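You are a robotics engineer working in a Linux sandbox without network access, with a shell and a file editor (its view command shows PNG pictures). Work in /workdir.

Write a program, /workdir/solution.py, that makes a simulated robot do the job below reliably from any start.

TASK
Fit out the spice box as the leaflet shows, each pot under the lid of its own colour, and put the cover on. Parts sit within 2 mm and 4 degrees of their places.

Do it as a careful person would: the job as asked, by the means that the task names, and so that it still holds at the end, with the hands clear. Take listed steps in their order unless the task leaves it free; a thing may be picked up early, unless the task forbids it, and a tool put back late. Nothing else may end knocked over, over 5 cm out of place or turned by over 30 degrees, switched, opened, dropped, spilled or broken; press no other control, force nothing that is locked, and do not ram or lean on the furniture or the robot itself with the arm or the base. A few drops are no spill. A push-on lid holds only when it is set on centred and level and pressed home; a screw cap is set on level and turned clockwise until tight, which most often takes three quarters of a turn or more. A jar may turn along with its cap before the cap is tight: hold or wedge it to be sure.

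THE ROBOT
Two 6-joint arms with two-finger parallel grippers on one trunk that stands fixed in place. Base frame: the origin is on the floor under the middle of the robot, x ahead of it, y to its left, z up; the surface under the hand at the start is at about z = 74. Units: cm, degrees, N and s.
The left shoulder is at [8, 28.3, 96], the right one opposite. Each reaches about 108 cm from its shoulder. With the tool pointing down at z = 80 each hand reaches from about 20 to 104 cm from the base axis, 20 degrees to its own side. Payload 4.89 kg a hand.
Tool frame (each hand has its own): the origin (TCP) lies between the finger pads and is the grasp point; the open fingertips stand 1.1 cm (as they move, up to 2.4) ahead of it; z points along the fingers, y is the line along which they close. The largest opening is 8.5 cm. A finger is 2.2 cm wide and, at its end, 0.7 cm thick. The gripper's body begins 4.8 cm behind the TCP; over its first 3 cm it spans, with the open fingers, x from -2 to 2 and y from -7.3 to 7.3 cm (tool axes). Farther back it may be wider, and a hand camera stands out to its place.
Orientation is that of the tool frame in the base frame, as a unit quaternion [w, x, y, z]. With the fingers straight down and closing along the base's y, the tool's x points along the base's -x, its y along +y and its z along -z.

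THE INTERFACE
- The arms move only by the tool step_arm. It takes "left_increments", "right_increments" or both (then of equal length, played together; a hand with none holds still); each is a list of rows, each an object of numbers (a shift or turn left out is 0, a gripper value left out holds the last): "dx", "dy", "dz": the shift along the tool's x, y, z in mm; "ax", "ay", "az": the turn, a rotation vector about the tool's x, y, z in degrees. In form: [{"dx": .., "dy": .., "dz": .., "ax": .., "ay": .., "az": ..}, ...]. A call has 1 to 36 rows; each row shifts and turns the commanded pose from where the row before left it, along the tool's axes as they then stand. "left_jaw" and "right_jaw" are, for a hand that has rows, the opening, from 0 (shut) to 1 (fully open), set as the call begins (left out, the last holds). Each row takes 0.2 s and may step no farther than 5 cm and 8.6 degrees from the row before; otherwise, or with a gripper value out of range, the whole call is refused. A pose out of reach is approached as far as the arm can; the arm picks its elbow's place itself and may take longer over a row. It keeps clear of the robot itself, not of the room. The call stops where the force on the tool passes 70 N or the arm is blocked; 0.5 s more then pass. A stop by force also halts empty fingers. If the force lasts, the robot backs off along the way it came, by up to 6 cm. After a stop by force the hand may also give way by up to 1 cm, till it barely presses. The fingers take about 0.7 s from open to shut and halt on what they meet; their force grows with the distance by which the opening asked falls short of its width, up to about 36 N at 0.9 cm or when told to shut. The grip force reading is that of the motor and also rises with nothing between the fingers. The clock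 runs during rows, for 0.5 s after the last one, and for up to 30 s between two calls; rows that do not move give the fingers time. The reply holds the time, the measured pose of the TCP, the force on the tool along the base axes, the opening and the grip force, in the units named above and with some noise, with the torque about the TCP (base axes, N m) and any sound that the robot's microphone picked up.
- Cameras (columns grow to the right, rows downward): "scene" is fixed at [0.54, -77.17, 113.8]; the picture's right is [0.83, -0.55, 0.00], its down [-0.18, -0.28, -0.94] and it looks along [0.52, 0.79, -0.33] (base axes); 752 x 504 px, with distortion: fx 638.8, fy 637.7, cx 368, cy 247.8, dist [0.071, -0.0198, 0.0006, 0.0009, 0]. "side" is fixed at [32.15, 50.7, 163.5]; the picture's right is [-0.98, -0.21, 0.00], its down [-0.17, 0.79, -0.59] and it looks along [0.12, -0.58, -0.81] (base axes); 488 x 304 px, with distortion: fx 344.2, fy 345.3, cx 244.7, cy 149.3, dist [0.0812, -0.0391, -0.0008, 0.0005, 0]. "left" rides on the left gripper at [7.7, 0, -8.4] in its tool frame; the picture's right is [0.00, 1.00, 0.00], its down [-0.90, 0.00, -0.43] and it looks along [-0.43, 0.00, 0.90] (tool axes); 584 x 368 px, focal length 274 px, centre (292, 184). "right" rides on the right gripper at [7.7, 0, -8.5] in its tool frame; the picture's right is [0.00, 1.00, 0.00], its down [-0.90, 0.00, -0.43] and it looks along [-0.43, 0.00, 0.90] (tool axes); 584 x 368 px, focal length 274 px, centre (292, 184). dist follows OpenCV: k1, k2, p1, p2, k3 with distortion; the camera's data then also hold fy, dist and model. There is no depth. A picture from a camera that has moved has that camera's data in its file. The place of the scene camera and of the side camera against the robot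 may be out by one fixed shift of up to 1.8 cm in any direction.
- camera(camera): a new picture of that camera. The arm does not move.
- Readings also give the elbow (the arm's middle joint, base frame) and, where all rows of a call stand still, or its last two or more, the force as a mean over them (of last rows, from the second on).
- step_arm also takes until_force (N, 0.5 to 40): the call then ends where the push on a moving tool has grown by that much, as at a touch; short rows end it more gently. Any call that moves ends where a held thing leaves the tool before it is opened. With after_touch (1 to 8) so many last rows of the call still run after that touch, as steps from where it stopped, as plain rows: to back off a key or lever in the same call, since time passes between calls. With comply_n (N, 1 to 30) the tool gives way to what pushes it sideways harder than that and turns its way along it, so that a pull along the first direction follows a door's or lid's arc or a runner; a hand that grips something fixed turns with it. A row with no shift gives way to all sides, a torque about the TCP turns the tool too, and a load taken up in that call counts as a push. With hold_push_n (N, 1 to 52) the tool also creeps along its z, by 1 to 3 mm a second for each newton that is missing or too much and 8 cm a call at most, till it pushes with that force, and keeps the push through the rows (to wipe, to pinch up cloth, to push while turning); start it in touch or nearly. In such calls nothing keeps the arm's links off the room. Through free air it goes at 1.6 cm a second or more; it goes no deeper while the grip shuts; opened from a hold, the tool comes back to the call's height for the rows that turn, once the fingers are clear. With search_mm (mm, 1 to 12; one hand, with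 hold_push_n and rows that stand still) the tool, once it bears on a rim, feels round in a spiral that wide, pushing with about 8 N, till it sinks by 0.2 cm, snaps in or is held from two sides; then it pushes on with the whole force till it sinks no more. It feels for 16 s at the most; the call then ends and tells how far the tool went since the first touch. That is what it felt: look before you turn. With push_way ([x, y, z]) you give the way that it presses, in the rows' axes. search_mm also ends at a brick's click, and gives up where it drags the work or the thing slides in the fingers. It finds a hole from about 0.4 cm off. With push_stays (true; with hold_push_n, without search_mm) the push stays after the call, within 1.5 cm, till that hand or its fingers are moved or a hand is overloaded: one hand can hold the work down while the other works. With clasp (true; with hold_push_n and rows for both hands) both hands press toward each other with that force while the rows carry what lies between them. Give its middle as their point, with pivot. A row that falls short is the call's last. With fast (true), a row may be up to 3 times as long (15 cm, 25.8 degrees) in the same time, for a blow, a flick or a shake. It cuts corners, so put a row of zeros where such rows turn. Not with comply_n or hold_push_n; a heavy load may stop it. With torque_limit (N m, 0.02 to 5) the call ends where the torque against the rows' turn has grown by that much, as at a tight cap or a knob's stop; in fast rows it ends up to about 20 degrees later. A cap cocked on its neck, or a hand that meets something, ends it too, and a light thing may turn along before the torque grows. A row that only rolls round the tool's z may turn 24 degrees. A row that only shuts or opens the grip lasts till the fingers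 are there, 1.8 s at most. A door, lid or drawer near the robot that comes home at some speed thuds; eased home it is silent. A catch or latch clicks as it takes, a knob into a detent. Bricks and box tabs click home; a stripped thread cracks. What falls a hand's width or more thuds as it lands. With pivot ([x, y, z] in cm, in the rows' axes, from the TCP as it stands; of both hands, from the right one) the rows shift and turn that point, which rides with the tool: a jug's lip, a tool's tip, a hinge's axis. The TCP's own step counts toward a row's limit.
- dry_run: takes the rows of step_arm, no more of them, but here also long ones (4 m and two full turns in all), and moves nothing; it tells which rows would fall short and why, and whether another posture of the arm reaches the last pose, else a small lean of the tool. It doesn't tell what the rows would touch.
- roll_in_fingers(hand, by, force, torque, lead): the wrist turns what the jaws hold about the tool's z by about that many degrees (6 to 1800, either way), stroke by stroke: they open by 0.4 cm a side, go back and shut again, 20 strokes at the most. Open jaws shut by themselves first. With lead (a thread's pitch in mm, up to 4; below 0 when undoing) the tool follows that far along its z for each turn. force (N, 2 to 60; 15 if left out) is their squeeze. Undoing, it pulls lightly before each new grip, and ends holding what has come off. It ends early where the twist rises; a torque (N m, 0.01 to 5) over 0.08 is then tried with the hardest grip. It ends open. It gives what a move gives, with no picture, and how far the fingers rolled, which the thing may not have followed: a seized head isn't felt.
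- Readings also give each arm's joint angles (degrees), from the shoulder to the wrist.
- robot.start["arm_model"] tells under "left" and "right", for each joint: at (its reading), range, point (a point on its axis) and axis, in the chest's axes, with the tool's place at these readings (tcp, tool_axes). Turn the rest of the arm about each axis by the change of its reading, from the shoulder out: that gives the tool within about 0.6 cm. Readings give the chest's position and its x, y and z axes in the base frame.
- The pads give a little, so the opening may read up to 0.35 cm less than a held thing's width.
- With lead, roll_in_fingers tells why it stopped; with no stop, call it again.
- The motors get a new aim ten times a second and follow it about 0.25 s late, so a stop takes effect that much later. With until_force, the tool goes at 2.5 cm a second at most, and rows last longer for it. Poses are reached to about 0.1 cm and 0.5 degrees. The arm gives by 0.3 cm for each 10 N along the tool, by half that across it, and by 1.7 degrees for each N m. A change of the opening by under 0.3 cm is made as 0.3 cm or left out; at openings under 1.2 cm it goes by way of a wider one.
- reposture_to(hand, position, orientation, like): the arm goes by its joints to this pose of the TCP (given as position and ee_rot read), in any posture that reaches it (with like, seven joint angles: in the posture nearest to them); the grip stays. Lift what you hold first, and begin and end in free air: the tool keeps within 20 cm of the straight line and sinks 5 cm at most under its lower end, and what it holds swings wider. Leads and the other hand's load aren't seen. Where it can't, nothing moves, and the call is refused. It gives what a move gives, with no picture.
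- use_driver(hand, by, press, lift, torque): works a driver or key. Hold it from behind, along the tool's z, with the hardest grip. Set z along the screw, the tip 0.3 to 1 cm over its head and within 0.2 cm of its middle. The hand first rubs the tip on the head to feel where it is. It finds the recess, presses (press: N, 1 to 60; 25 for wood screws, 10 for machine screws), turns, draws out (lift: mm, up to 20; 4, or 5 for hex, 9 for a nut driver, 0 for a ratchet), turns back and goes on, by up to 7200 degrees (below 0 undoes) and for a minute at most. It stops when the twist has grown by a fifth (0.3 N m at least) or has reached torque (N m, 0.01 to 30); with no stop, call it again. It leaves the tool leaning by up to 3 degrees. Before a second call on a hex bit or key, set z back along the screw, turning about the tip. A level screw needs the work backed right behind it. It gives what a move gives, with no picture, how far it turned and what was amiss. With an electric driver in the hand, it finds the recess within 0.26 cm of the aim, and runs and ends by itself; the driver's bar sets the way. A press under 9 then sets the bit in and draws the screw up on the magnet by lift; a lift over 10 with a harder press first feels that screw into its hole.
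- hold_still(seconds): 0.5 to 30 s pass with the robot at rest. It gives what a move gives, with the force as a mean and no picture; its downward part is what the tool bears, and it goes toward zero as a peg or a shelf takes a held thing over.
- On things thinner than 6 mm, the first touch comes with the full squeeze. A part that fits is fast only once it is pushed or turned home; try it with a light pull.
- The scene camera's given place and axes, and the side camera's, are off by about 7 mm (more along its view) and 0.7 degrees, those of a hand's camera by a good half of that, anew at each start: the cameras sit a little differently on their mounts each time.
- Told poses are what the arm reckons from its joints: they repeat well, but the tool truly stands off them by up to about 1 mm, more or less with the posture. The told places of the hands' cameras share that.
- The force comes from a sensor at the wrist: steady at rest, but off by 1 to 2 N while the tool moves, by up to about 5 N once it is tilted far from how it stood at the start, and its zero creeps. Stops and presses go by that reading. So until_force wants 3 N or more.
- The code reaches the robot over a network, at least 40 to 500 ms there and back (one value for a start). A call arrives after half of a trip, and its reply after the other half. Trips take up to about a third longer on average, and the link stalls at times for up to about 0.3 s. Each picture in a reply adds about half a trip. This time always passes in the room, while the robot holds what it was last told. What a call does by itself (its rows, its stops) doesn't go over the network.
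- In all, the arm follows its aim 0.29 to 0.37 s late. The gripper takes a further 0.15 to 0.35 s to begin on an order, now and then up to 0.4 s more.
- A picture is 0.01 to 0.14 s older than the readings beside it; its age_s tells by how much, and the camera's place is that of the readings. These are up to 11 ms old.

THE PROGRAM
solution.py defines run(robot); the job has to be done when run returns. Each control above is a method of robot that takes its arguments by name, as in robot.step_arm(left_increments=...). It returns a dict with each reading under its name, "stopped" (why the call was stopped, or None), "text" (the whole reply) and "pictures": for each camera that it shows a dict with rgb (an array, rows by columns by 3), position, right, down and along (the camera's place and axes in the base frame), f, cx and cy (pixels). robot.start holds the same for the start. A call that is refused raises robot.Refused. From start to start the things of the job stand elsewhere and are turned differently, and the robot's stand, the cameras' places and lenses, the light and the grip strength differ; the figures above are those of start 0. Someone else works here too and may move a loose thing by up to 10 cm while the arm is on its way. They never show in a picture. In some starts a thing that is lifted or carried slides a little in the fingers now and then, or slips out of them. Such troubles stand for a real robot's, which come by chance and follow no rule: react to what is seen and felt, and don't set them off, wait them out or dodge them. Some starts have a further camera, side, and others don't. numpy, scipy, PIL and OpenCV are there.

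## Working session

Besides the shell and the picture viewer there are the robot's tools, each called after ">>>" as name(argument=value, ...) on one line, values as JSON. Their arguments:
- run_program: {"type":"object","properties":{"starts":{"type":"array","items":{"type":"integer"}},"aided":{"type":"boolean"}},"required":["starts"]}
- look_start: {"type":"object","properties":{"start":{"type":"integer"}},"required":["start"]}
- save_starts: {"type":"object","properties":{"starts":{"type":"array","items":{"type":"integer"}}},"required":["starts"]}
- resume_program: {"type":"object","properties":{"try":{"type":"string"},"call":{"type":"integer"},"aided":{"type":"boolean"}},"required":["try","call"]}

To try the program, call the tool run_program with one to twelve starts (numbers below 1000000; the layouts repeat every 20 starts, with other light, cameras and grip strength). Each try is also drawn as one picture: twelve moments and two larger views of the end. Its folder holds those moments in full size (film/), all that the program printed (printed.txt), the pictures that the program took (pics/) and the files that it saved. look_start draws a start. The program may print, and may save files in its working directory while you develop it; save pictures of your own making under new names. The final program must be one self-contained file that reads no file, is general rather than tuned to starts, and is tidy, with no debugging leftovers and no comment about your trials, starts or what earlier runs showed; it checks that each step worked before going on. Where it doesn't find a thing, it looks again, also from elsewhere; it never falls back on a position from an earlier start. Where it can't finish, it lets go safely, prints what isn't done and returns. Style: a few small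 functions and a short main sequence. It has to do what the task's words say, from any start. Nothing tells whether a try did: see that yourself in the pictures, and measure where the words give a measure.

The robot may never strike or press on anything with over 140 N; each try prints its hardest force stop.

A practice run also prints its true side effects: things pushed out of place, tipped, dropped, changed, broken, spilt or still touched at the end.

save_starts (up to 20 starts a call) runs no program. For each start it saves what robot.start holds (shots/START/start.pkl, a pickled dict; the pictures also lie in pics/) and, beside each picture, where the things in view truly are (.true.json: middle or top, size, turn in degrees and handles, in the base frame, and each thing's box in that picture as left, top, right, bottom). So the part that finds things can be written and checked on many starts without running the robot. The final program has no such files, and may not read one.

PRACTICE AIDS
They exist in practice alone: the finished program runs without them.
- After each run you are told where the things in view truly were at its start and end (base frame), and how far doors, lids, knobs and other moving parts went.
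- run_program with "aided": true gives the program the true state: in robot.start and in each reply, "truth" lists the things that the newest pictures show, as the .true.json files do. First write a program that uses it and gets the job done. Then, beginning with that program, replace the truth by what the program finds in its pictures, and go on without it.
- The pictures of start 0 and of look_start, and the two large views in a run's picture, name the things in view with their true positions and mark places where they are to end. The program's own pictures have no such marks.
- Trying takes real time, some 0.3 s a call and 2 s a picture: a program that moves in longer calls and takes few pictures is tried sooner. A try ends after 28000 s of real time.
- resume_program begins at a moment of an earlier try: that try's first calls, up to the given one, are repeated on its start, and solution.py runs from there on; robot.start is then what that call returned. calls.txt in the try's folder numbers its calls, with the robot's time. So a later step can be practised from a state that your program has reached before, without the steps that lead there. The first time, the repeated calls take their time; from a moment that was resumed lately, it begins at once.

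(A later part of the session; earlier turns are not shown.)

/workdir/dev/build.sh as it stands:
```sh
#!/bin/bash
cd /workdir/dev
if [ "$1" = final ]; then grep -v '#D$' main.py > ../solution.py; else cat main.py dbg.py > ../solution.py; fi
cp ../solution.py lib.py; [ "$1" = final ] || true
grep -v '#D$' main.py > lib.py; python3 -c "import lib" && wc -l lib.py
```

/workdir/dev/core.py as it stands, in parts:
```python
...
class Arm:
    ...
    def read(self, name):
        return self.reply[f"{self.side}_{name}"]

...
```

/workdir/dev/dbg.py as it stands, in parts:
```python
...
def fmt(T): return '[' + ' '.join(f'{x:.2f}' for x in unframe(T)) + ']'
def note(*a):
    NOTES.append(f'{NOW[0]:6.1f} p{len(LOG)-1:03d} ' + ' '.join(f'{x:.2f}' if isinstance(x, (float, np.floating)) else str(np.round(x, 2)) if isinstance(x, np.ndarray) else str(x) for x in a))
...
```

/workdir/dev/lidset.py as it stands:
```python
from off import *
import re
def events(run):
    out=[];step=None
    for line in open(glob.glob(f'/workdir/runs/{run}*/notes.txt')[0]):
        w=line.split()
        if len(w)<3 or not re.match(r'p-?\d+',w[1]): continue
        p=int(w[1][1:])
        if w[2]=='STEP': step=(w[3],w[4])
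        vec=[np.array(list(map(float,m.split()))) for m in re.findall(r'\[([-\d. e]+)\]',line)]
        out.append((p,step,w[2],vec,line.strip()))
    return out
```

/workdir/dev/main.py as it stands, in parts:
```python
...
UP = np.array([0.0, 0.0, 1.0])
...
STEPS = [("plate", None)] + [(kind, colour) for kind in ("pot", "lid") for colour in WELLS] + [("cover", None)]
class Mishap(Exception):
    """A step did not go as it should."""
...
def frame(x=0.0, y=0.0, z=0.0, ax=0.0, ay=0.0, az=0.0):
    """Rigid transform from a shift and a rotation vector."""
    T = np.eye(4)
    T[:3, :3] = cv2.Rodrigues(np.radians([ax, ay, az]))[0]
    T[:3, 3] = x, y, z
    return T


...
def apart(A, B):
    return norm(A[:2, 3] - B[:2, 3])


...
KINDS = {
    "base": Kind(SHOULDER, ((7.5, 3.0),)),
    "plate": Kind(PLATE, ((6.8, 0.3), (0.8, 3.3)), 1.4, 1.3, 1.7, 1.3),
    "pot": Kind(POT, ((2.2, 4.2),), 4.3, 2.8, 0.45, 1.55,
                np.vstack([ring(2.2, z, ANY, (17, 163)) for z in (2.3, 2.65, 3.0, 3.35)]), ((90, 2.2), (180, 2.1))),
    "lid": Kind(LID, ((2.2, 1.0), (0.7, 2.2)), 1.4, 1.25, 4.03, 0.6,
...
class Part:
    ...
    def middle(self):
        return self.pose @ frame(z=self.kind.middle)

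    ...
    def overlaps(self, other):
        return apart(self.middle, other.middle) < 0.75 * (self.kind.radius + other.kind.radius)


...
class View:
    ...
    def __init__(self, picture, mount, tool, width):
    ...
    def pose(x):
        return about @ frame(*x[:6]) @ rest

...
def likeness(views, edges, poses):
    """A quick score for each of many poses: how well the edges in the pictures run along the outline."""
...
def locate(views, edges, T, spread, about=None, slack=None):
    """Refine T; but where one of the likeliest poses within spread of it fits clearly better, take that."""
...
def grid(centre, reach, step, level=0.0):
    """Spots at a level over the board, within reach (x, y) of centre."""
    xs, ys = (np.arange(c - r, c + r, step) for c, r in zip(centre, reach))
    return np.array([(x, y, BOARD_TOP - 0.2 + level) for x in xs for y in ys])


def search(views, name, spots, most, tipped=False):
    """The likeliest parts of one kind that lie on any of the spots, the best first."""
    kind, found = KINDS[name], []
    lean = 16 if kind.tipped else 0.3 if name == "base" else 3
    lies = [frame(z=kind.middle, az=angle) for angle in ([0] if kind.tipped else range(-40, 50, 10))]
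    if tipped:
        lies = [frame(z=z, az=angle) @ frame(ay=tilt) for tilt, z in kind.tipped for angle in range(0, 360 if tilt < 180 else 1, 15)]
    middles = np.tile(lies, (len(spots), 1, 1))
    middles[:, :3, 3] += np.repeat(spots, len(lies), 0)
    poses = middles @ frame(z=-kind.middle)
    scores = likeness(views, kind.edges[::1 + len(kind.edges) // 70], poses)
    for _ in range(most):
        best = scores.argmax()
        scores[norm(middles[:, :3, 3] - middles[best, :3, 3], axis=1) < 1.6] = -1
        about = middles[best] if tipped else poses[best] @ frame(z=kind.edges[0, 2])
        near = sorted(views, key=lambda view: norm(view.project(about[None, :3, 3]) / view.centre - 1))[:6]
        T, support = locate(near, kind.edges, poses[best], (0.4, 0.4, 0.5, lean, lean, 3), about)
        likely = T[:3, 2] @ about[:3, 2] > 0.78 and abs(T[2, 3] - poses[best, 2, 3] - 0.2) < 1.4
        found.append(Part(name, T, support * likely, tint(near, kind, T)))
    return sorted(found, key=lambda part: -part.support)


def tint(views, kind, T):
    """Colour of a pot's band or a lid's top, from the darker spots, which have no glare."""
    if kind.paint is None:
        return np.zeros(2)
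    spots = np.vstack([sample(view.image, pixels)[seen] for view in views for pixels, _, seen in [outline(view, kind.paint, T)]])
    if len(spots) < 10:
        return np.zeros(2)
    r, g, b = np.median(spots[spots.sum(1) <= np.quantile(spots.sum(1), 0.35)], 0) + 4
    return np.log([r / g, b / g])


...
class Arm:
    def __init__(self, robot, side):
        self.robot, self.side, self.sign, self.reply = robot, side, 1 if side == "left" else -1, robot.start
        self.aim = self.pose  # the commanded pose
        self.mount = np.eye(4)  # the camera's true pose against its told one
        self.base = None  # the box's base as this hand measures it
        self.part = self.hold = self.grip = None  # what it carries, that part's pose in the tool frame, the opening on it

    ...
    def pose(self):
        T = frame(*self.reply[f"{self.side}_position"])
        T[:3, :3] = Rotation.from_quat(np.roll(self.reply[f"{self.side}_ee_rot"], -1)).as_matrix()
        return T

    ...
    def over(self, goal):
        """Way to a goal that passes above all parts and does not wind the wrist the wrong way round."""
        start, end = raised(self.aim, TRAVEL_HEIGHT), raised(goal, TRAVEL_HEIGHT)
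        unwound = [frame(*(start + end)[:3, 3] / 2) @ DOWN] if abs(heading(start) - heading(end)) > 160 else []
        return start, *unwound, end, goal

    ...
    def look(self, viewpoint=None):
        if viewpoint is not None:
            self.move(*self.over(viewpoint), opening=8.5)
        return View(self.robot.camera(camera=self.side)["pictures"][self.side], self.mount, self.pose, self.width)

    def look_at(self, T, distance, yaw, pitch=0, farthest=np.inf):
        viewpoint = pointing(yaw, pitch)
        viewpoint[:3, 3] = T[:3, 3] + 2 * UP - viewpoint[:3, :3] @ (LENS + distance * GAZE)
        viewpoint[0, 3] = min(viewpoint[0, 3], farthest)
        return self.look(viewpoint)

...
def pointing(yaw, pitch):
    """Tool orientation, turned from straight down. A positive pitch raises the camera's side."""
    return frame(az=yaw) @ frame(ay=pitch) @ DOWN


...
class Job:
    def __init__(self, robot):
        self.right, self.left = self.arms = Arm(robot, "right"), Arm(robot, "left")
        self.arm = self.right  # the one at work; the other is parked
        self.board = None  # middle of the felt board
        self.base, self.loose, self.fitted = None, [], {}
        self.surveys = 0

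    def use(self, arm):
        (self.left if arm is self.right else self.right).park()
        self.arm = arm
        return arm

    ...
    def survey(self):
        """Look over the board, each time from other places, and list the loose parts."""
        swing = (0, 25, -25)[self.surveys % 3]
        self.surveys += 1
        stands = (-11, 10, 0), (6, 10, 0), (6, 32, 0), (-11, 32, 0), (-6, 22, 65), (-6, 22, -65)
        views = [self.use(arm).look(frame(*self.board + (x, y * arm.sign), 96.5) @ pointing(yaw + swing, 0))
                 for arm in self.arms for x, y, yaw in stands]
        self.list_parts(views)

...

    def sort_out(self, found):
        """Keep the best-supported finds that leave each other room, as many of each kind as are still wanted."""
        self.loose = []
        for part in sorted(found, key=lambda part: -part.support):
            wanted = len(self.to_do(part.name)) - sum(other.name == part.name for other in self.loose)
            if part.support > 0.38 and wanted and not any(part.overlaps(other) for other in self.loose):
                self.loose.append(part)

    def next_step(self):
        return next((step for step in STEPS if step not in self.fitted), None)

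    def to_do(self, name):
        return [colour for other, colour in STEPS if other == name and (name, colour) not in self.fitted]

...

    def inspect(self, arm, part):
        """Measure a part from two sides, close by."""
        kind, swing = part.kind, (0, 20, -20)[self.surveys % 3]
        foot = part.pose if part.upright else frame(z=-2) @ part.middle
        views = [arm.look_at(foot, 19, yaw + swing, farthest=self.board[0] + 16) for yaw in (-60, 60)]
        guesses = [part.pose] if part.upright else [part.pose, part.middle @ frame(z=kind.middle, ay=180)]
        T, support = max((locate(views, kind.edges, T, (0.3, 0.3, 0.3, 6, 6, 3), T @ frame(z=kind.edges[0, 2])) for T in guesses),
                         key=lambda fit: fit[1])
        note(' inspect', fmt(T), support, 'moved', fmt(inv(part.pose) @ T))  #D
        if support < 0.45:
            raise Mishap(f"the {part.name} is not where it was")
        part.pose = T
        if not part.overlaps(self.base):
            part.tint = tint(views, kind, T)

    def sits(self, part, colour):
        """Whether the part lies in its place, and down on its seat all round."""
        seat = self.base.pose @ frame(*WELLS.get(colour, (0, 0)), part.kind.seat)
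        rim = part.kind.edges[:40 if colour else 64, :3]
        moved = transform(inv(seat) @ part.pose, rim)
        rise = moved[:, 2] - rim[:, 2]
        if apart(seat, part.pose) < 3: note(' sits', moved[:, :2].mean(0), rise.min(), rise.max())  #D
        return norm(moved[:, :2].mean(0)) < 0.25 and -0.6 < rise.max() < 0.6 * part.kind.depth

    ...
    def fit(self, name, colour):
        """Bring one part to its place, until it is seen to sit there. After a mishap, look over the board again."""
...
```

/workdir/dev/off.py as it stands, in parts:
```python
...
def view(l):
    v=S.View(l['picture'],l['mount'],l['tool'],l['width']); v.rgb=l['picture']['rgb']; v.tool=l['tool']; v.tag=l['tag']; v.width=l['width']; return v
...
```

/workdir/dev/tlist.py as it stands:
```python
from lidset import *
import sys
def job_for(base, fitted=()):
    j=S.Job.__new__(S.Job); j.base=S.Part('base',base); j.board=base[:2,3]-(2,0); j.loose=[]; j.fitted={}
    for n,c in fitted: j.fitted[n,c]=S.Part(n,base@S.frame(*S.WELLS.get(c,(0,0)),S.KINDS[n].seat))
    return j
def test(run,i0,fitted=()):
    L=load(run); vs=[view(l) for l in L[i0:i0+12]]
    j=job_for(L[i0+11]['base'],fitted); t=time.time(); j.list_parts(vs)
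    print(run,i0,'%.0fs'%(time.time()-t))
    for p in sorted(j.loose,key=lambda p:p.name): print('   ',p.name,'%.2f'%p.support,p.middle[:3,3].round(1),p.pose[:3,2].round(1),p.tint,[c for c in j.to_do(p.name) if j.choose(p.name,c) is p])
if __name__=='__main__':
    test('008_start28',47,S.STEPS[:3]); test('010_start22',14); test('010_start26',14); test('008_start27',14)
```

```bash
cd /workdir/dev; python3 - <<'E'
s=open('main.py').read()
a=s.index('def search('); b=s.index('def tint(')
s=s[:a]+'''def measure(views, part, spread):
    """The part as it shows in the views, near its pose; one that has tipped over may also lie the other way round."""
    kind = part.kind
    guesses = [part.pose] if part.upright else [part.pose, part.middle @ frame(z=kind.middle, ay=180)]
    T, support = max((locate(views, kind.edges, T, spread, T @ frame(z=kind.edges[0, 2])) for T in guesses), key=lambda fit: fit[1])
    return Part(part.name, T, support, tint(views, kind, T))


def search(views, name, spots, most, tipped=False):
    """The likeliest parts of one kind that lie on any of the spots, the best first."""
    kind, found = KINDS[name], []
    lean = 16 if kind.tipped else 0.3 if name == "base" else 3
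    lies = [frame(z=kind.middle, az=angle) for angle in ([0] if kind.tipped else range(-40, 50, 10))]
    if tipped:
        lies = [frame(z=z, az=angle) @ frame(ay=tilt) for tilt, z in kind.tipped for angle in range(0, 360 if tilt < 180 else 1, 15)]
        clutter = np.max([view.clutter(spots + UP) for view in views], 0)
        spots = spots[clutter >= np.quantile(clutter, 0.75)]
    middles = np.tile(lies, (len(spots), 1, 1))
    middles[:, :3, 3] += np.repeat(spots, len(lies), 0)
    poses = middles @ frame(z=-kind.middle)
    scores = likeness(views, kind.edges[::1 + len(kind.edges) // 70], poses)
    for _ in range(most):
        best = scores.argmax()
        scores[norm(middles[:, :3, 3] - middles[best, :3, 3], axis=1) < 1.6] = -1
        part = measure(views, Part(name, poses[best]), (0.4, 0.4, 0.5, lean, lean, 3))
        part.support *= abs(part.pose[:3, 2] @ poses[best, :3, 2]) > 0.78 and abs(part.middle[2, 3] - middles[best, 2, 3]) < 1.5
        found.append(part)
    return sorted(found, key=lambda part: -part.support)


'''+s[b:]
a=s.index('        views = [self.use(arm).look(frame(*self.board + (x, y * arm.sign), 96.5) @ pointing'); b=s.index('    def sort_out(')
s=s[:a]+'''        self.views = {arm: [self.use(arm).look(frame(*self.board + (x, y * arm.sign), 96.5) @ pointing(yaw + swing, 0))
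                            for x, y, yaw in stands] for arm in self.arms}
        self.list_parts()

    def find(self, name, spots, most, tipped=False):
        """Search the spots on each half of the board in the views of the hand on that side."""
        halves = [(views, spots[(spots[:, 1] - self.board[1]) * arm.sign > -4]) for arm, views in self.views.items()]
        return [part for views, half in halves if len(half) for part in search(views, name, half, most, tipped)]

    def list_parts(self):
        base = max(self.find("base", grid(self.base.pose[:2, 3], (13, 13), 0.6), 3), key=lambda part: part.support)
        if base.support > 0.55 and apart(base.pose, self.base.pose) > 0.4:
            self.base = base
        found = [part for name, step, most in (("plate", 0.6, 3), ("cover", 0.6, 3), ("pot", 0.4, 9), ("lid", 0.4, 14)) if self.to_do(name)
                 for part in self.find(name, grid(self.board, (22, 52), step), most) if not part.overlaps(self.base)]
        self.sort_out(found)
        sure = [part for part in self.loose if part.support > 0.5]
        for name in KINDS:
            if sum(part.name == name for part in sure) < len(self.to_do(name)):
                found += self.strays(name, sure)
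        self.sort_out(found)
        for part in self.loose: note(' found', part.name, fmt(part.pose), part.support, part.tint, '' if part.upright else 'TIPPED')  #D

    def strays(self, name, known):
        """Parts of one kind that lie in the box or have tipped over."""
        found = []
        if name == STEPS[len(self.fitted)][0]:
            spots = np.vstack([grid(self.base.pose[:2, 3], (7, 7), 0.4, level) for level in (KINDS[name].seat, 2.2, 4.8)])
            found += [part for part in self.find(name, spots, 6)
                      if not any(part.overlaps(other) for other in self.fitted.values() if other.name == name)]
        if KINDS[name].tipped:
            spots = grid(self.board, (20, 52), 0.5)
            for part in (self.base, *known):
                spots = spots[norm(spots[:, :2] - part.middle[:2, 3], axis=1) > part.kind.radius + 1]
            found += self.find(name, spots, 4, tipped=True)
        return found

'''+s[b:]
a=s.index('    def next_step('); b=s.index('    def to_do(')
s=s[:a]+s[b:]
a=s.index('    def inspect('); b=s.index('    def sits(')
s=s[:a]+'''    def inspect(self, arm, part):
        """Measure a part from two sides, close by."""
        swing, foot = (0, 20, -20)[self.surveys % 3], part.pose if part.upright else frame(z=-2) @ part.middle
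        views = [arm.look_at(foot, 19, yaw + swing, farthest=self.board[0] + 16) for yaw in (-60, 60)]
        seen = measure(views, part, (0.3, 0.3, 0.3, 6, 6, 3))
        note(' inspect', fmt(seen.pose), seen.support, 'moved', fmt(inv(part.pose) @ seen.pose))  #D
        if seen.support < 0.45:
            raise Mishap(f"the {part.name} is not where it was")
        part.pose = seen.pose
        if not part.overlaps(self.base):
            part.tint = seen.tint

'''+s[b:]
s=s.replace("        self.surveys = 0\n","        self.surveys, self.views = 0, {}\n")
open('main.py','w').write(s)
t=open('tlist.py').read()
t=t.replace("t=time.time(); j.list_parts(vs)","t=time.time(); j.views={A(-1):vs[:6],A(1):vs[6:]}; j.list_parts()").replace("def test(","class A:\n    def __init__(s,g): s.sign=g\ndef test(")
open('tlist.py','w').write(t)
E
./build.sh; python3 tlist.py
```

```text
732 lib.py
008_start28 47 44s
    cover 0.52 [ 58.8 -21.5  77.1] [ 0. -0.  1.] [0. 0.] [None]
    lid 0.80 [35.   3.5 75.2] [-0. -0.  1.] [ 0.03 -0.11] ['white']
    lid 0.78 [31.5 27.7 75.3] [-0.  0.  1.] [ 0.46 -0.25] ['red']
    lid 0.58 [ 31.4 -33.   75.4] [-0.1 -0.   1. ] [-0.15 -0.33] ['green']
    lid 0.55 [ 43.2 -36.5  75.4] [-0.1  0.   1. ] [-0.04  0.18] ['blue']
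    pot 0.71 [31.   9.2 76.9] [ 0. -1.  0.] [-0.1   0.33] ['blue']
    pot 0.68 [61.5  4.7 77. ] [ 0. -0.  1.] [ 0.02 -0.06] ['white']
010_start22 14 46s
    cover 0.85 [ 65.8 -29.3  77. ] [ 0.1 -0.1  1. ] [0. 0.] [None]
    lid 0.82 [ 51.4 -18.   75.5] [-0. -0.  1.] [-0.11 -0.4 ] ['green']
    lid 0.70 [59.6 19.  75.3] [-0. -0.  1.] [ 0.56 -0.33] ['red']
    lid 0.67 [ 43.2 -32.8  75.1] [-0.  -0.4  0.9] [0.   0.11] ['blue']
    lid 0.64 [50.3 34.6 75.3] [0. 0. 1.] [ 0.13 -0.17] ['white']
    plate 0.91 [63.5 35.8 75. ] [0. 0. 1.] [0. 0.] [None]
    pot 0.89 [42.5 14.8 76.9] [-0.  0.  1.] [-0.01  0.24] ['blue']
    pot 0.75 [68.7  1.6 77. ] [0.4 0.  0.9] [-0.16 -0.44] ['green']
    pot 0.61 [40.2 -4.6 77.3] [ 0. -1.  0.] [ 0.59 -0.26] ['red']
    pot 0.48 [ 57.9 -12.4  77.2] [ 0.2  0.  -1. ] [ 0.25 -0.58] ['white']
010_start26 14 43s
    cover 0.87 [ 83.3 -36.2  77.2] [ 0.1 -0.1  1. ] [0. 0.] [None]
    lid 0.92 [57.8 -2.6 75.3] [-0. -0.  1.] [ 0.35 -0.2 ] ['red']
    lid 0.91 [ 57.5 -33.8  75.4] [-0.  0.  1.] [-0.01  0.15] ['blue']
    lid 0.81 [ 79.7 -16.2  75.4] [-0.  0.  1.] [-0.13 -0.37] ['green']
    lid 0.53 [60.1 32.5 75.1] [0.  0.4 0.9] [ 0.07 -0.15] ['white']
    plate 0.99 [77.  24.7 75.1] [-0.  0.  1.] [0. 0.] [None]
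    pot 0.90 [ 64.7 -36.7  77.1] [-0. -0.  1.] [ 0.52 -0.21] ['red']
    pot 0.90 [65.1 23.3 77. ] [0. 0. 1.] [-0.17 -0.29] ['green']
    pot 0.61 [82.3  9.2 77.2] [-0.  1.  0.] [ 0.05 -0.08] ['blue']
    pot 0.57 [ 56.9 -10.1  76.5] [-0.   1.  -0.1] [ 0.15 -0.38] ['white']
008_start27 14 34s
    cover 0.73 [ 82.9 -33.   77.2] [ 0. -0.  1.] [0. 0.] [None]
    lid 0.76 [ 60.2 -19.9  75.3] [-0.5 -0.   0.9] [-0.09  0.3 ] ['blue']
    lid 0.76 [ 62.8 -35.3  75.3] [-0. -0.  1.] [-0.21 -0.26] ['green']
    lid 0.69 [82.9 11.5 75.3] [ 0. -0.  1.] [ 0.   -0.04] ['white']
    lid 0.63 [91.9 16.7 75.2] [0.1 0.  1. ] [ 0.42 -0.18] ['red']
    plate 0.93 [76.8 34.8 75. ] [-0.  0.  1.] [0. 0.] [None]
    pot 0.84 [92.  26.6 77. ] [ 0. -0.  1.] [-0.31 -0.18] ['green']
    pot 0.79 [ 61.2 -28.   77. ] [ 0. -0.  1.] [ 0.51 -0.13] ['red']
    pot 0.77 [61.2 -5.1 77.1] [0. 0. 1.] [-0.18  0.36] ['blue']
    pot 0.67 [ 80.  -15.2  77.1] [ 0. -0.  1.] [-0.05  0.04] ['white']
```

```bash
cd /workdir/dev && cat build.sh && wc -l main.py main_v1.py dbg.py && sed -n 1,330p main.py
```

```text
#!/bin/bash
cd /workdir/dev
if [ "$1" = final ]; then grep -v '#D$' main.py > ../solution.py; else cat main.py dbg.py > ../solution.py; fi
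cp ../solution.py lib.py; [ "$1" = final ] || true
grep -v '#D$' main.py > lib.py; python3 -c "import lib" && wc -l lib.py
  749 main.py
  610 main_v1.py
   30 dbg.py
 1389 total
"""Fits out the spice box: well plate, four pots, their lids, the cover.

Parts are found by fitting their outlines to the pictures of the hand cameras. Poses are 4 x 4 transforms in the
base frame, in cm and degrees; a part's origin is the middle of its foot.
"""
import functools
from dataclasses import dataclass

import cv2
import numpy as np
from numpy.linalg import inv, norm
from scipy.optimize import linear_sum_assignment
from scipy.spatial.transform import Rotation

DOWN = np.diag([-1.0, 1.0, -1.0, 1.0])  # tool orientation with the fingers straight down
LENS, GAZE = np.array([7.7, 0.0, -8.45]), np.array([-0.43, 0.0, 0.903])  # hand camera, in the tool frame
UP = np.array([0.0, 0.0, 1.0])
ANY, LIGHTER, DARKER, ONTO_BRASS, OFF_BRASS = 0, 1, -1, 2, -2  # kinds of contrast across an edge
BOARD_TOP = 74.9
CARRY_HEIGHT = BOARD_TOP + 8  # of a carried part's foot
TRAVEL_HEIGHT = BOARD_TOP + 12  # of an empty hand
PITCH_RANGE = -35, 65  # how far the hand can lean close to the board, camera down and camera up
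WELLS = {"red": (3.1, 3.1), "green": (3.1, -3.1), "blue": (-3.1, -3.1), "white": (-3.1, 3.1)}
TINTS = {"red": (0.46, -0.21), "green": (-0.18, -0.32), "blue": (-0.05, 0.21), "white": (0.04, -0.09)}  # log r/g, log b/g
STEPS = [("plate", None)] + [(kind, colour) for kind in ("pot", "lid") for colour in WELLS] + [("cover", None)]


class Mishap(Exception):
    """A step did not go as it should."""


# ---------------------------------------------------------------- geometry and part models

def frame(x=0.0, y=0.0, z=0.0, ax=0.0, ay=0.0, az=0.0):
    """Rigid transform from a shift and a rotation vector."""
    T = np.eye(4)
    T[:3, :3] = cv2.Rodrigues(np.radians([ax, ay, az]))[0]
    T[:3, 3] = x, y, z
    return T


def unframe(T):
    return np.r_[T[:3, 3], Rotation.from_matrix(T[:3, :3]).as_rotvec(degrees=True)]


def transform(T, points):
    return points @ np.swapaxes(T[..., :3, :3], -1, -2) + T[..., None, :3, 3]


def heading(T):
    return np.degrees(np.arctan2(-T[0, 1], T[1, 1]))


def apart(A, B):
    return norm(A[:2, 3] - B[:2, 3])


def raised(T, height):
    return frame(z=max(0.0, height - T[2, 3])) @ T


def edge_points(points, outward, along, contrast, shown):
    """Rows of: point, outward direction, direction of the edge, up, contrast, range of sight angles that show it.

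    Sight angles count from up towards outward. The contrast tells what the picture does on the way outward.
    """
    columns = points, outward, along, np.cross(outward, along), np.tile([contrast, *shown], (len(points), 1))
    return np.hstack(columns).astype(np.float32)


def spokes(n):
    angle = np.arange(n) * 2 * np.pi / n
    return np.c_[np.cos(angle), np.sin(angle), np.zeros(n)]


def ring(radius, z, contrast=ANY, shown=(-85, 85), at=(0, 0), n=40):
    return edge_points(spokes(n) * radius + [*at, z], spokes(n), np.cross(UP, spokes(n)), contrast, shown)


def flanks(radius, heights):
    """The two sides of a cylinder: lines all round it, each shown only to a sight that grazes it."""
    return np.vstack([edge_points(spokes(24) * radius + z * UP, spokes(24), np.tile(way * UP, (24, 1)), ANY, (-7.5, 7.5))
                      for z in heights for way in (-1, 1)])


def octagon(half, z, contrast=ANY, shown=(-85, 85)):
    """Square with cut corners."""
    corner = half + 1.2
    side = corner * 2 ** 0.5 - half
    points, outward = [], []
    for k in range(8):
        reach, length, n = (corner, (half - side) / 2 ** 0.5, 4) if k % 2 else (half, side, 12)
        R = frame(az=45 * k)[:3, :3]
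        points += [R @ (reach, 0.9 * s * length, z) for s in np.linspace(-1, 1, 2 * n + 1)[1::2]]
        outward += [R[:, 0]] * n
    return edge_points(points, outward, np.cross(UP, outward), contrast, shown)


@dataclass
class Kind:
    edges: np.ndarray  # the first ones are its main rim
    bodies: tuple  # radius and height of the cylinders that it fills
    grip: float = 0  # width where it is held
    tip: float = 0  # height of the fingertips there
    seat: float = 0  # height over the base's foot when fitted
    depth: float = 0  # way from the mouth of its place down to the seat
    paint: np.ndarray = None  # coloured points; only the round parts have them
    tipped: tuple = ()  # the other ways in which they can lie: tilt, and height of the middle

    def __post_init__(self):
        self.radius, self.middle = self.bodies[0][0], self.bodies[0][1] / 2


SHOULDER = octagon(6.63, 2.38, DARKER, (-29, 85))
EMPTY_BASE = np.vstack([SHOULDER, octagon(5.61, 0.45, DARKER, (-85, -8.5)), octagon(6.0, 1.7, DARKER, (-85, -17))])
PLATE = np.vstack([octagon(5.94, 0.3, DARKER)] + [ring(2.24, 0.3, LIGHTER, at=well, n=32) for well in WELLS.values()])
POT = np.vstack([ring(2.22, 4.2, DARKER, (-55, 55)), ring(1.98, 4.2, LIGHTER, (-80, 80)), ring(2.17, 4.2, ANY, (90, 166)),
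                 ring(2.2, 3.8, OFF_BRASS, (40, 140)), ring(2.2, 2.05, ONTO_BRASS, (14, 160)), ring(2.14, 0.04, ANY, (14, 210)),
                 flanks(2.2, (0.6, 1.5, 2.5, 3.4))])
LID = np.vstack([ring(2.2, 0.87, DARKER), ring(2.03, 0.97, ONTO_BRASS, (-70, 85)), ring(0.68, 2.08, ANY, (-85, 6), n=20),
                 ring(2.2, 0.6, ANY, (110, 200)), ring(1.92, 0, ANY, (110, 260))])
COVER = np.vstack([octagon(6.61, 3.2, ANY, (-45, 85)), octagon(4.82, 4.6), ring(4.6, 4.6, LIGHTER, n=56)])
KINDS = {
    "base": Kind(SHOULDER, ((7.5, 3.0),)),
    "plate": Kind(PLATE, ((6.8, 0.3), (0.8, 3.3)), 1.4, 1.3, 1.7, 1.3),
    "pot": Kind(POT, ((2.2, 4.2),), 4.3, 2.8, 0.45, 1.55,
                np.vstack([ring(2.2, z, ANY, (17, 163)) for z in (2.3, 2.65, 3.0, 3.35)]), ((90, 2.2), (180, 2.1))),
    "lid": Kind(LID, ((2.2, 1.0), (0.7, 2.2)), 1.4, 1.25, 4.03, 0.6,
                np.vstack([ring(r, 1.0, ANY, (angle, 85)) for r, angle in ((1.1, -17), (1.4, -29), (1.7, -39))]), ((142, 1.5),)),
    "cover": Kind(COVER, ((7.5, 4.6), (1.1, 7.0)), 2.2, 5.0, 2.33, 0.6),
}


@dataclass(eq=False)
class Part:
    name: str
    pose: np.ndarray
    support: float = 0
    tint: np.ndarray = None

    @property
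    def kind(self):
        return KINDS[self.name]

    @property
    def middle(self):
        return self.pose @ frame(z=self.kind.middle)

    @property
    def upright(self):
        return self.pose[2, 2] > 0.6

    def overlaps(self, other):
        return apart(self.middle, other.middle) < 0.75 * (self.kind.radius + other.kind.radius)


def tip_reach(width):
    """How far the fingertips stand ahead of the TCP at this opening."""
    return 2.4 - 5.715 + np.sqrt(5.715 ** 2 - (width / 2 - 0.62) ** 2)


def finger_corners(width, side):
    return np.array([(x, side * (width / 2 + y), tip_reach(width) + z) for x in (-1.3, 1.3)
                     for y, z in ((-0.3, 0.3), (1.0, 0.3), (-0.3, -5), (3.0, -5))])


# ---------------------------------------------------------------- seeing

class View:
    """A hand camera's picture, with its pose and a mask of what the fingers leave free."""

    def __init__(self, picture, mount, tool, width):
        self.image = cv2.GaussianBlur(picture["rgb"].astype(np.float32), (0, 0), 0.6)
        self.focal, self.centre = float(picture["f"]), np.float32([picture["cx"], picture["cy"]]) - 0.5
        self.told = frame(*picture["position"])
        self.told[:3, :3] = Rotation.from_matrix(np.c_[picture["right"], picture["down"], picture["along"]]).as_matrix()
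        self.pose = self.told @ mount
        self.free = np.pad(np.ones(np.subtract(self.image.shape[:2], 4), np.uint8), 2)
        for side in (-1, 1):
            self.hide(transform(tool, finger_corners(width, side)))

    def hide(self, points):
        cv2.fillConvexPoly(self.free, cv2.convexHull(self.project(points).astype(np.int32)), 0)

    def pixels(self, local):
        return local[..., :2] / np.maximum(local[..., 2:], 0.1) * self.focal + self.centre

    def project(self, points, pose=None):
        return self.pixels(transform(inv(self.pose if pose is None else pose), points))

    def grain(self):
        """Direction of the edge near each pixel, as a doubled angle whose length tells how clear it is."""
        gx, gy = (cv2.Sobel(self.image, -1, *order, scale=1 / 8) for order in ((1, 0), (0, 1)))
        tensor = np.dstack([(gx * gx - gy * gy).mean(2), (2 * gx * gy).mean(2), (gx * gx + gy * gy).mean(2)])
        tensor = cv2.GaussianBlur(tensor, (0, 0), 1.5)
        return tensor[..., :2] / (tensor[..., 2:] + 9)

    def clutter(self, points):
        """How many edges there are around the points."""
        return sample(cv2.blur(norm(self.grain, axis=2) * self.free, (25, 25)), self.project(points))


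def sample(image, pixels):
    values = cv2.remap(image, pixels.astype(np.float32).reshape(-1, *pixels.shape[-2:]), None, cv2.INTER_LINEAR)
    return values.reshape(pixels.shape[:-1] + image.shape[2:])


def shown(edges, eye):
    """Which edge points face an eye, or each of a stack of eyes, given in the part's frame."""
    out, up = (eye @ way.T - (edges[:, :3] * way).sum(1) for way in (edges[:, 3:6], edges[:, 9:12]))
    return (np.degrees(np.arctan2(out, up)) - edges[:, 13]) % 360 < edges[:, 14] - edges[:, 13]


def outline(view, edges, T):
    """Pixels, outward normals and visibility of edge points, for one pose or a stack of poses."""
    local = (inv(view.pose) @ T).astype(np.float32)
    pixels = view.pixels(transform(local, edges[:, :3]))
    along = view.pixels(transform(local, edges[:, :3] + 0.02 * edges[:, 6:9])) - pixels
    normal = along[..., ::-1] * np.float32([-1, 1]) / (np.hypot(along[..., :1], along[..., 1:]) + 1e-9)
    return pixels, normal, shown(edges, inv(local)[..., :3, 3]) & (sample(view.free, pixels) > 0)


def match(view, edges, T, reach):
    """For each edge point, the clearest edge of the picture within reach pixels along its normal."""
    pixels, normal, seen = outline(view, edges, T)
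    steps = np.arange(-reach - 1.0, reach + 1.01, 0.25)
    profile = sample(view.image, pixels[:, None] + steps[:, None] * normal[:, None])
    change, steps, contrast = profile[:, 4:] - profile[:, :-4], steps[2:-2], edges[:, 12:13]
    lighter, yellower = np.maximum(np.sign(contrast) * [change.mean(2), change @ (1, 1, -2)], 0)
    strength = np.where(contrast == ANY, np.sqrt((change ** 2).mean(2)), np.hypot(lighter, yellower * (abs(contrast) == ONTO_BRASS)))
    best = (strength * np.exp(-0.5 * (steps / reach) ** 2)).argmax(1)
    peak = strength[np.arange(len(best)), best]
    weight = np.clip(strength - 0.6 * peak[:, None], 0, None) * (abs(steps - steps[best, None]) < 1.3)
    offset = (weight * steps).sum(1) / (weight.sum(1) + 1e-9)
    return pixels + offset[:, None] * normal, normal, seen & (peak > 4) & (abs(offset) < reach), seen, offset


def refine(views, edges, T, slack, reaches=(5, 3, 2, 1.5), about=None):
    """Fit a pose to the views. Gives it with its support: the share of the visible edge points that lie on an edge.

    slack tells how far it may shift and turn along the axes of `about`; six more slacks also fit the camera's mount.
    """
    slack, cameras, about = np.array(slack, float), [view.pose for view in views], T if about is None else about
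    x, rest = np.zeros(len(slack)), inv(about) @ T

    def pose(x):
        return about @ frame(*x[:6]) @ rest

    def errors(x):
        points, mount = transform(pose(x), edges[:, :3]), frame(*x[6:])
        return np.concatenate([((view.project(points, camera @ mount) - edge) * normal).sum(1)[found]
                               for view, camera, (edge, normal, found, _, _) in zip(views, cameras, matches)])

    for reach in reaches:
        matches = [match(view, edges, pose(x), reach) for view in views]
        e, step = errors(x), np.zeros(len(x))
        J = np.array([errors(x + d) - e for d in np.eye(len(x)) * 1e-3]).T * 1e3
        for _ in range(8):
            w = 1 / (1 + ((e + J @ step) / max(0.4, reach / 5)) ** 2)
            step = -np.linalg.solve((J.T * w) @ J + np.diag(slack ** -2), (J.T * w) @ e + x / slack ** 2)
        x += step
        for view, camera in zip(views, cameras):
            view.pose = camera @ frame(*x[6:])
    _, _, found, seen, offset = map(np.concatenate, zip(*(match(view, edges, pose(x), 2.5) for view in views)))
    return pose(x), (found & (abs(offset) < 1)).sum() / max(seen.sum(), 0.3 * shown(edges, UP * 20).sum())


def likeness(views, edges, poses):
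    """A quick score for each of many poses: how well the edges in the pictures run along the outline."""
    total, count = np.zeros((2, len(poses)))
    for view in views:
        within = np.flatnonzero((abs(view.project(poses[:, :3, 3]) / view.centre - 1) < 1.2).all(1))
        for start in range(0, len(within), 1000):
            some = within[start:start + 1000]
            pixels, normal, seen = outline(view, edges, poses[some])
            (c, s), (x, y) = np.moveaxis(sample(view.grain, pixels), -1, 0), np.moveaxis(normal, -1, 0)
            total[some] += ((c * (x * x - y * y) + s * 2 * x * y) * seen).sum(1)
            count[some] += seen.sum(1)
    return total / (count + 0.5 * shown(edges, 20 * UP).sum())


def locate(views, edges, T, spread, about=None, slack=None):
    """Refine T; but where one of the likeliest poses within spread of it fits clearly better, take that."""
    about, slack = T if about is None else about, spread if slack is None else slack
    shifts = np.random.default_rng(0).normal(size=(2000, 6)) * spread
    near = about @ np.array([frame(*shift) for shift in shifts]) @ inv(about) @ T
    likeliest = near[np.argsort(-likeness(views, edges[::1 + len(edges) // 100], near))[:4]]
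    plain = refine(views, edges, T, slack, about=about)
    other = max((refine(views, edges, start, spread, about=about) for start in likeliest), key=lambda fit: fit[1])
    return other if 0.8 * other[1] > plain[1] else plain


def grid(centre, reach, step, level=0.0):
    """Spots at a level over the board, within reach (x, y) of centre."""
    xs, ys = (np.arange(c - r, c + r, step) for c, r in zip(centre, reach))
    return np.array([(x, y, BOARD_TOP - 0.2 + level) for x in xs for y in ys])


def measure(views, part, spread):
    """The part as it shows in the views, near its pose; one that has tipped over may also lie the other way round."""
    kind = part.kind
    guesses = [part.pose] if part.upright else [part.pose, part.middle @ frame(z=kind.middle, ay=180)]
    T, support = max((locate(views, kind.edges, T, spread, T @ frame(z=kind.edges[0, 2])) for T in guesses), key=lambda fit: fit[1])
    return Part(part.name, T, support, tint(views, kind, T))


def search(views, name, spots, most, tipped=False):
    """The likeliest parts of one kind that lie on any of the spots, the best first."""
    kind, found = KINDS[name], []
    lean = 16 if kind.tipped else 0.3 if name == "base" else 3
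    lies = [frame(z=kind.middle, az=angle) for angle in ([0] if kind.tipped else range(-40, 50, 10))]
    if tipped:
        lies = [frame(z=z, az=angle) @ frame(ay=tilt) for tilt, z in kind.tipped for angle in range(0, 360 if tilt < 180 else 1, 15)]
        clutter = np.max([view.clutter(spots + UP) for view in views], 0)
        spots = spots[clutter >= np.quantile(clutter, 0.75)]
    middles = np.tile(lies, (len(spots), 1, 1))
    middles[:, :3, 3] += np.repeat(spots, len(lies), 0)
    poses = middles @ frame(z=-kind.middle)
    scores = likeness(views, kind.edges[::1 + len(kind.edges) // 70], poses)
    for _ in range(most):
        best = scores.argmax()
        scores[norm(middles[:, :3, 3] - middles[best, :3, 3], axis=1) < 1.6] = -1
        part = measure(views, Part(name, poses[best]), (0.4, 0.4, 0.5, lean, lean, 3))
        part.support *= abs(part.pose[:3, 2] @ poses[best, :3, 2]) > 0.78 and abs(part.middle[2, 3] - middles[best, 2, 3]) < 1.5
        found.append(part)
    return sorted(found, key=lambda part: -part.support)


def tint(views, kind, T):
```

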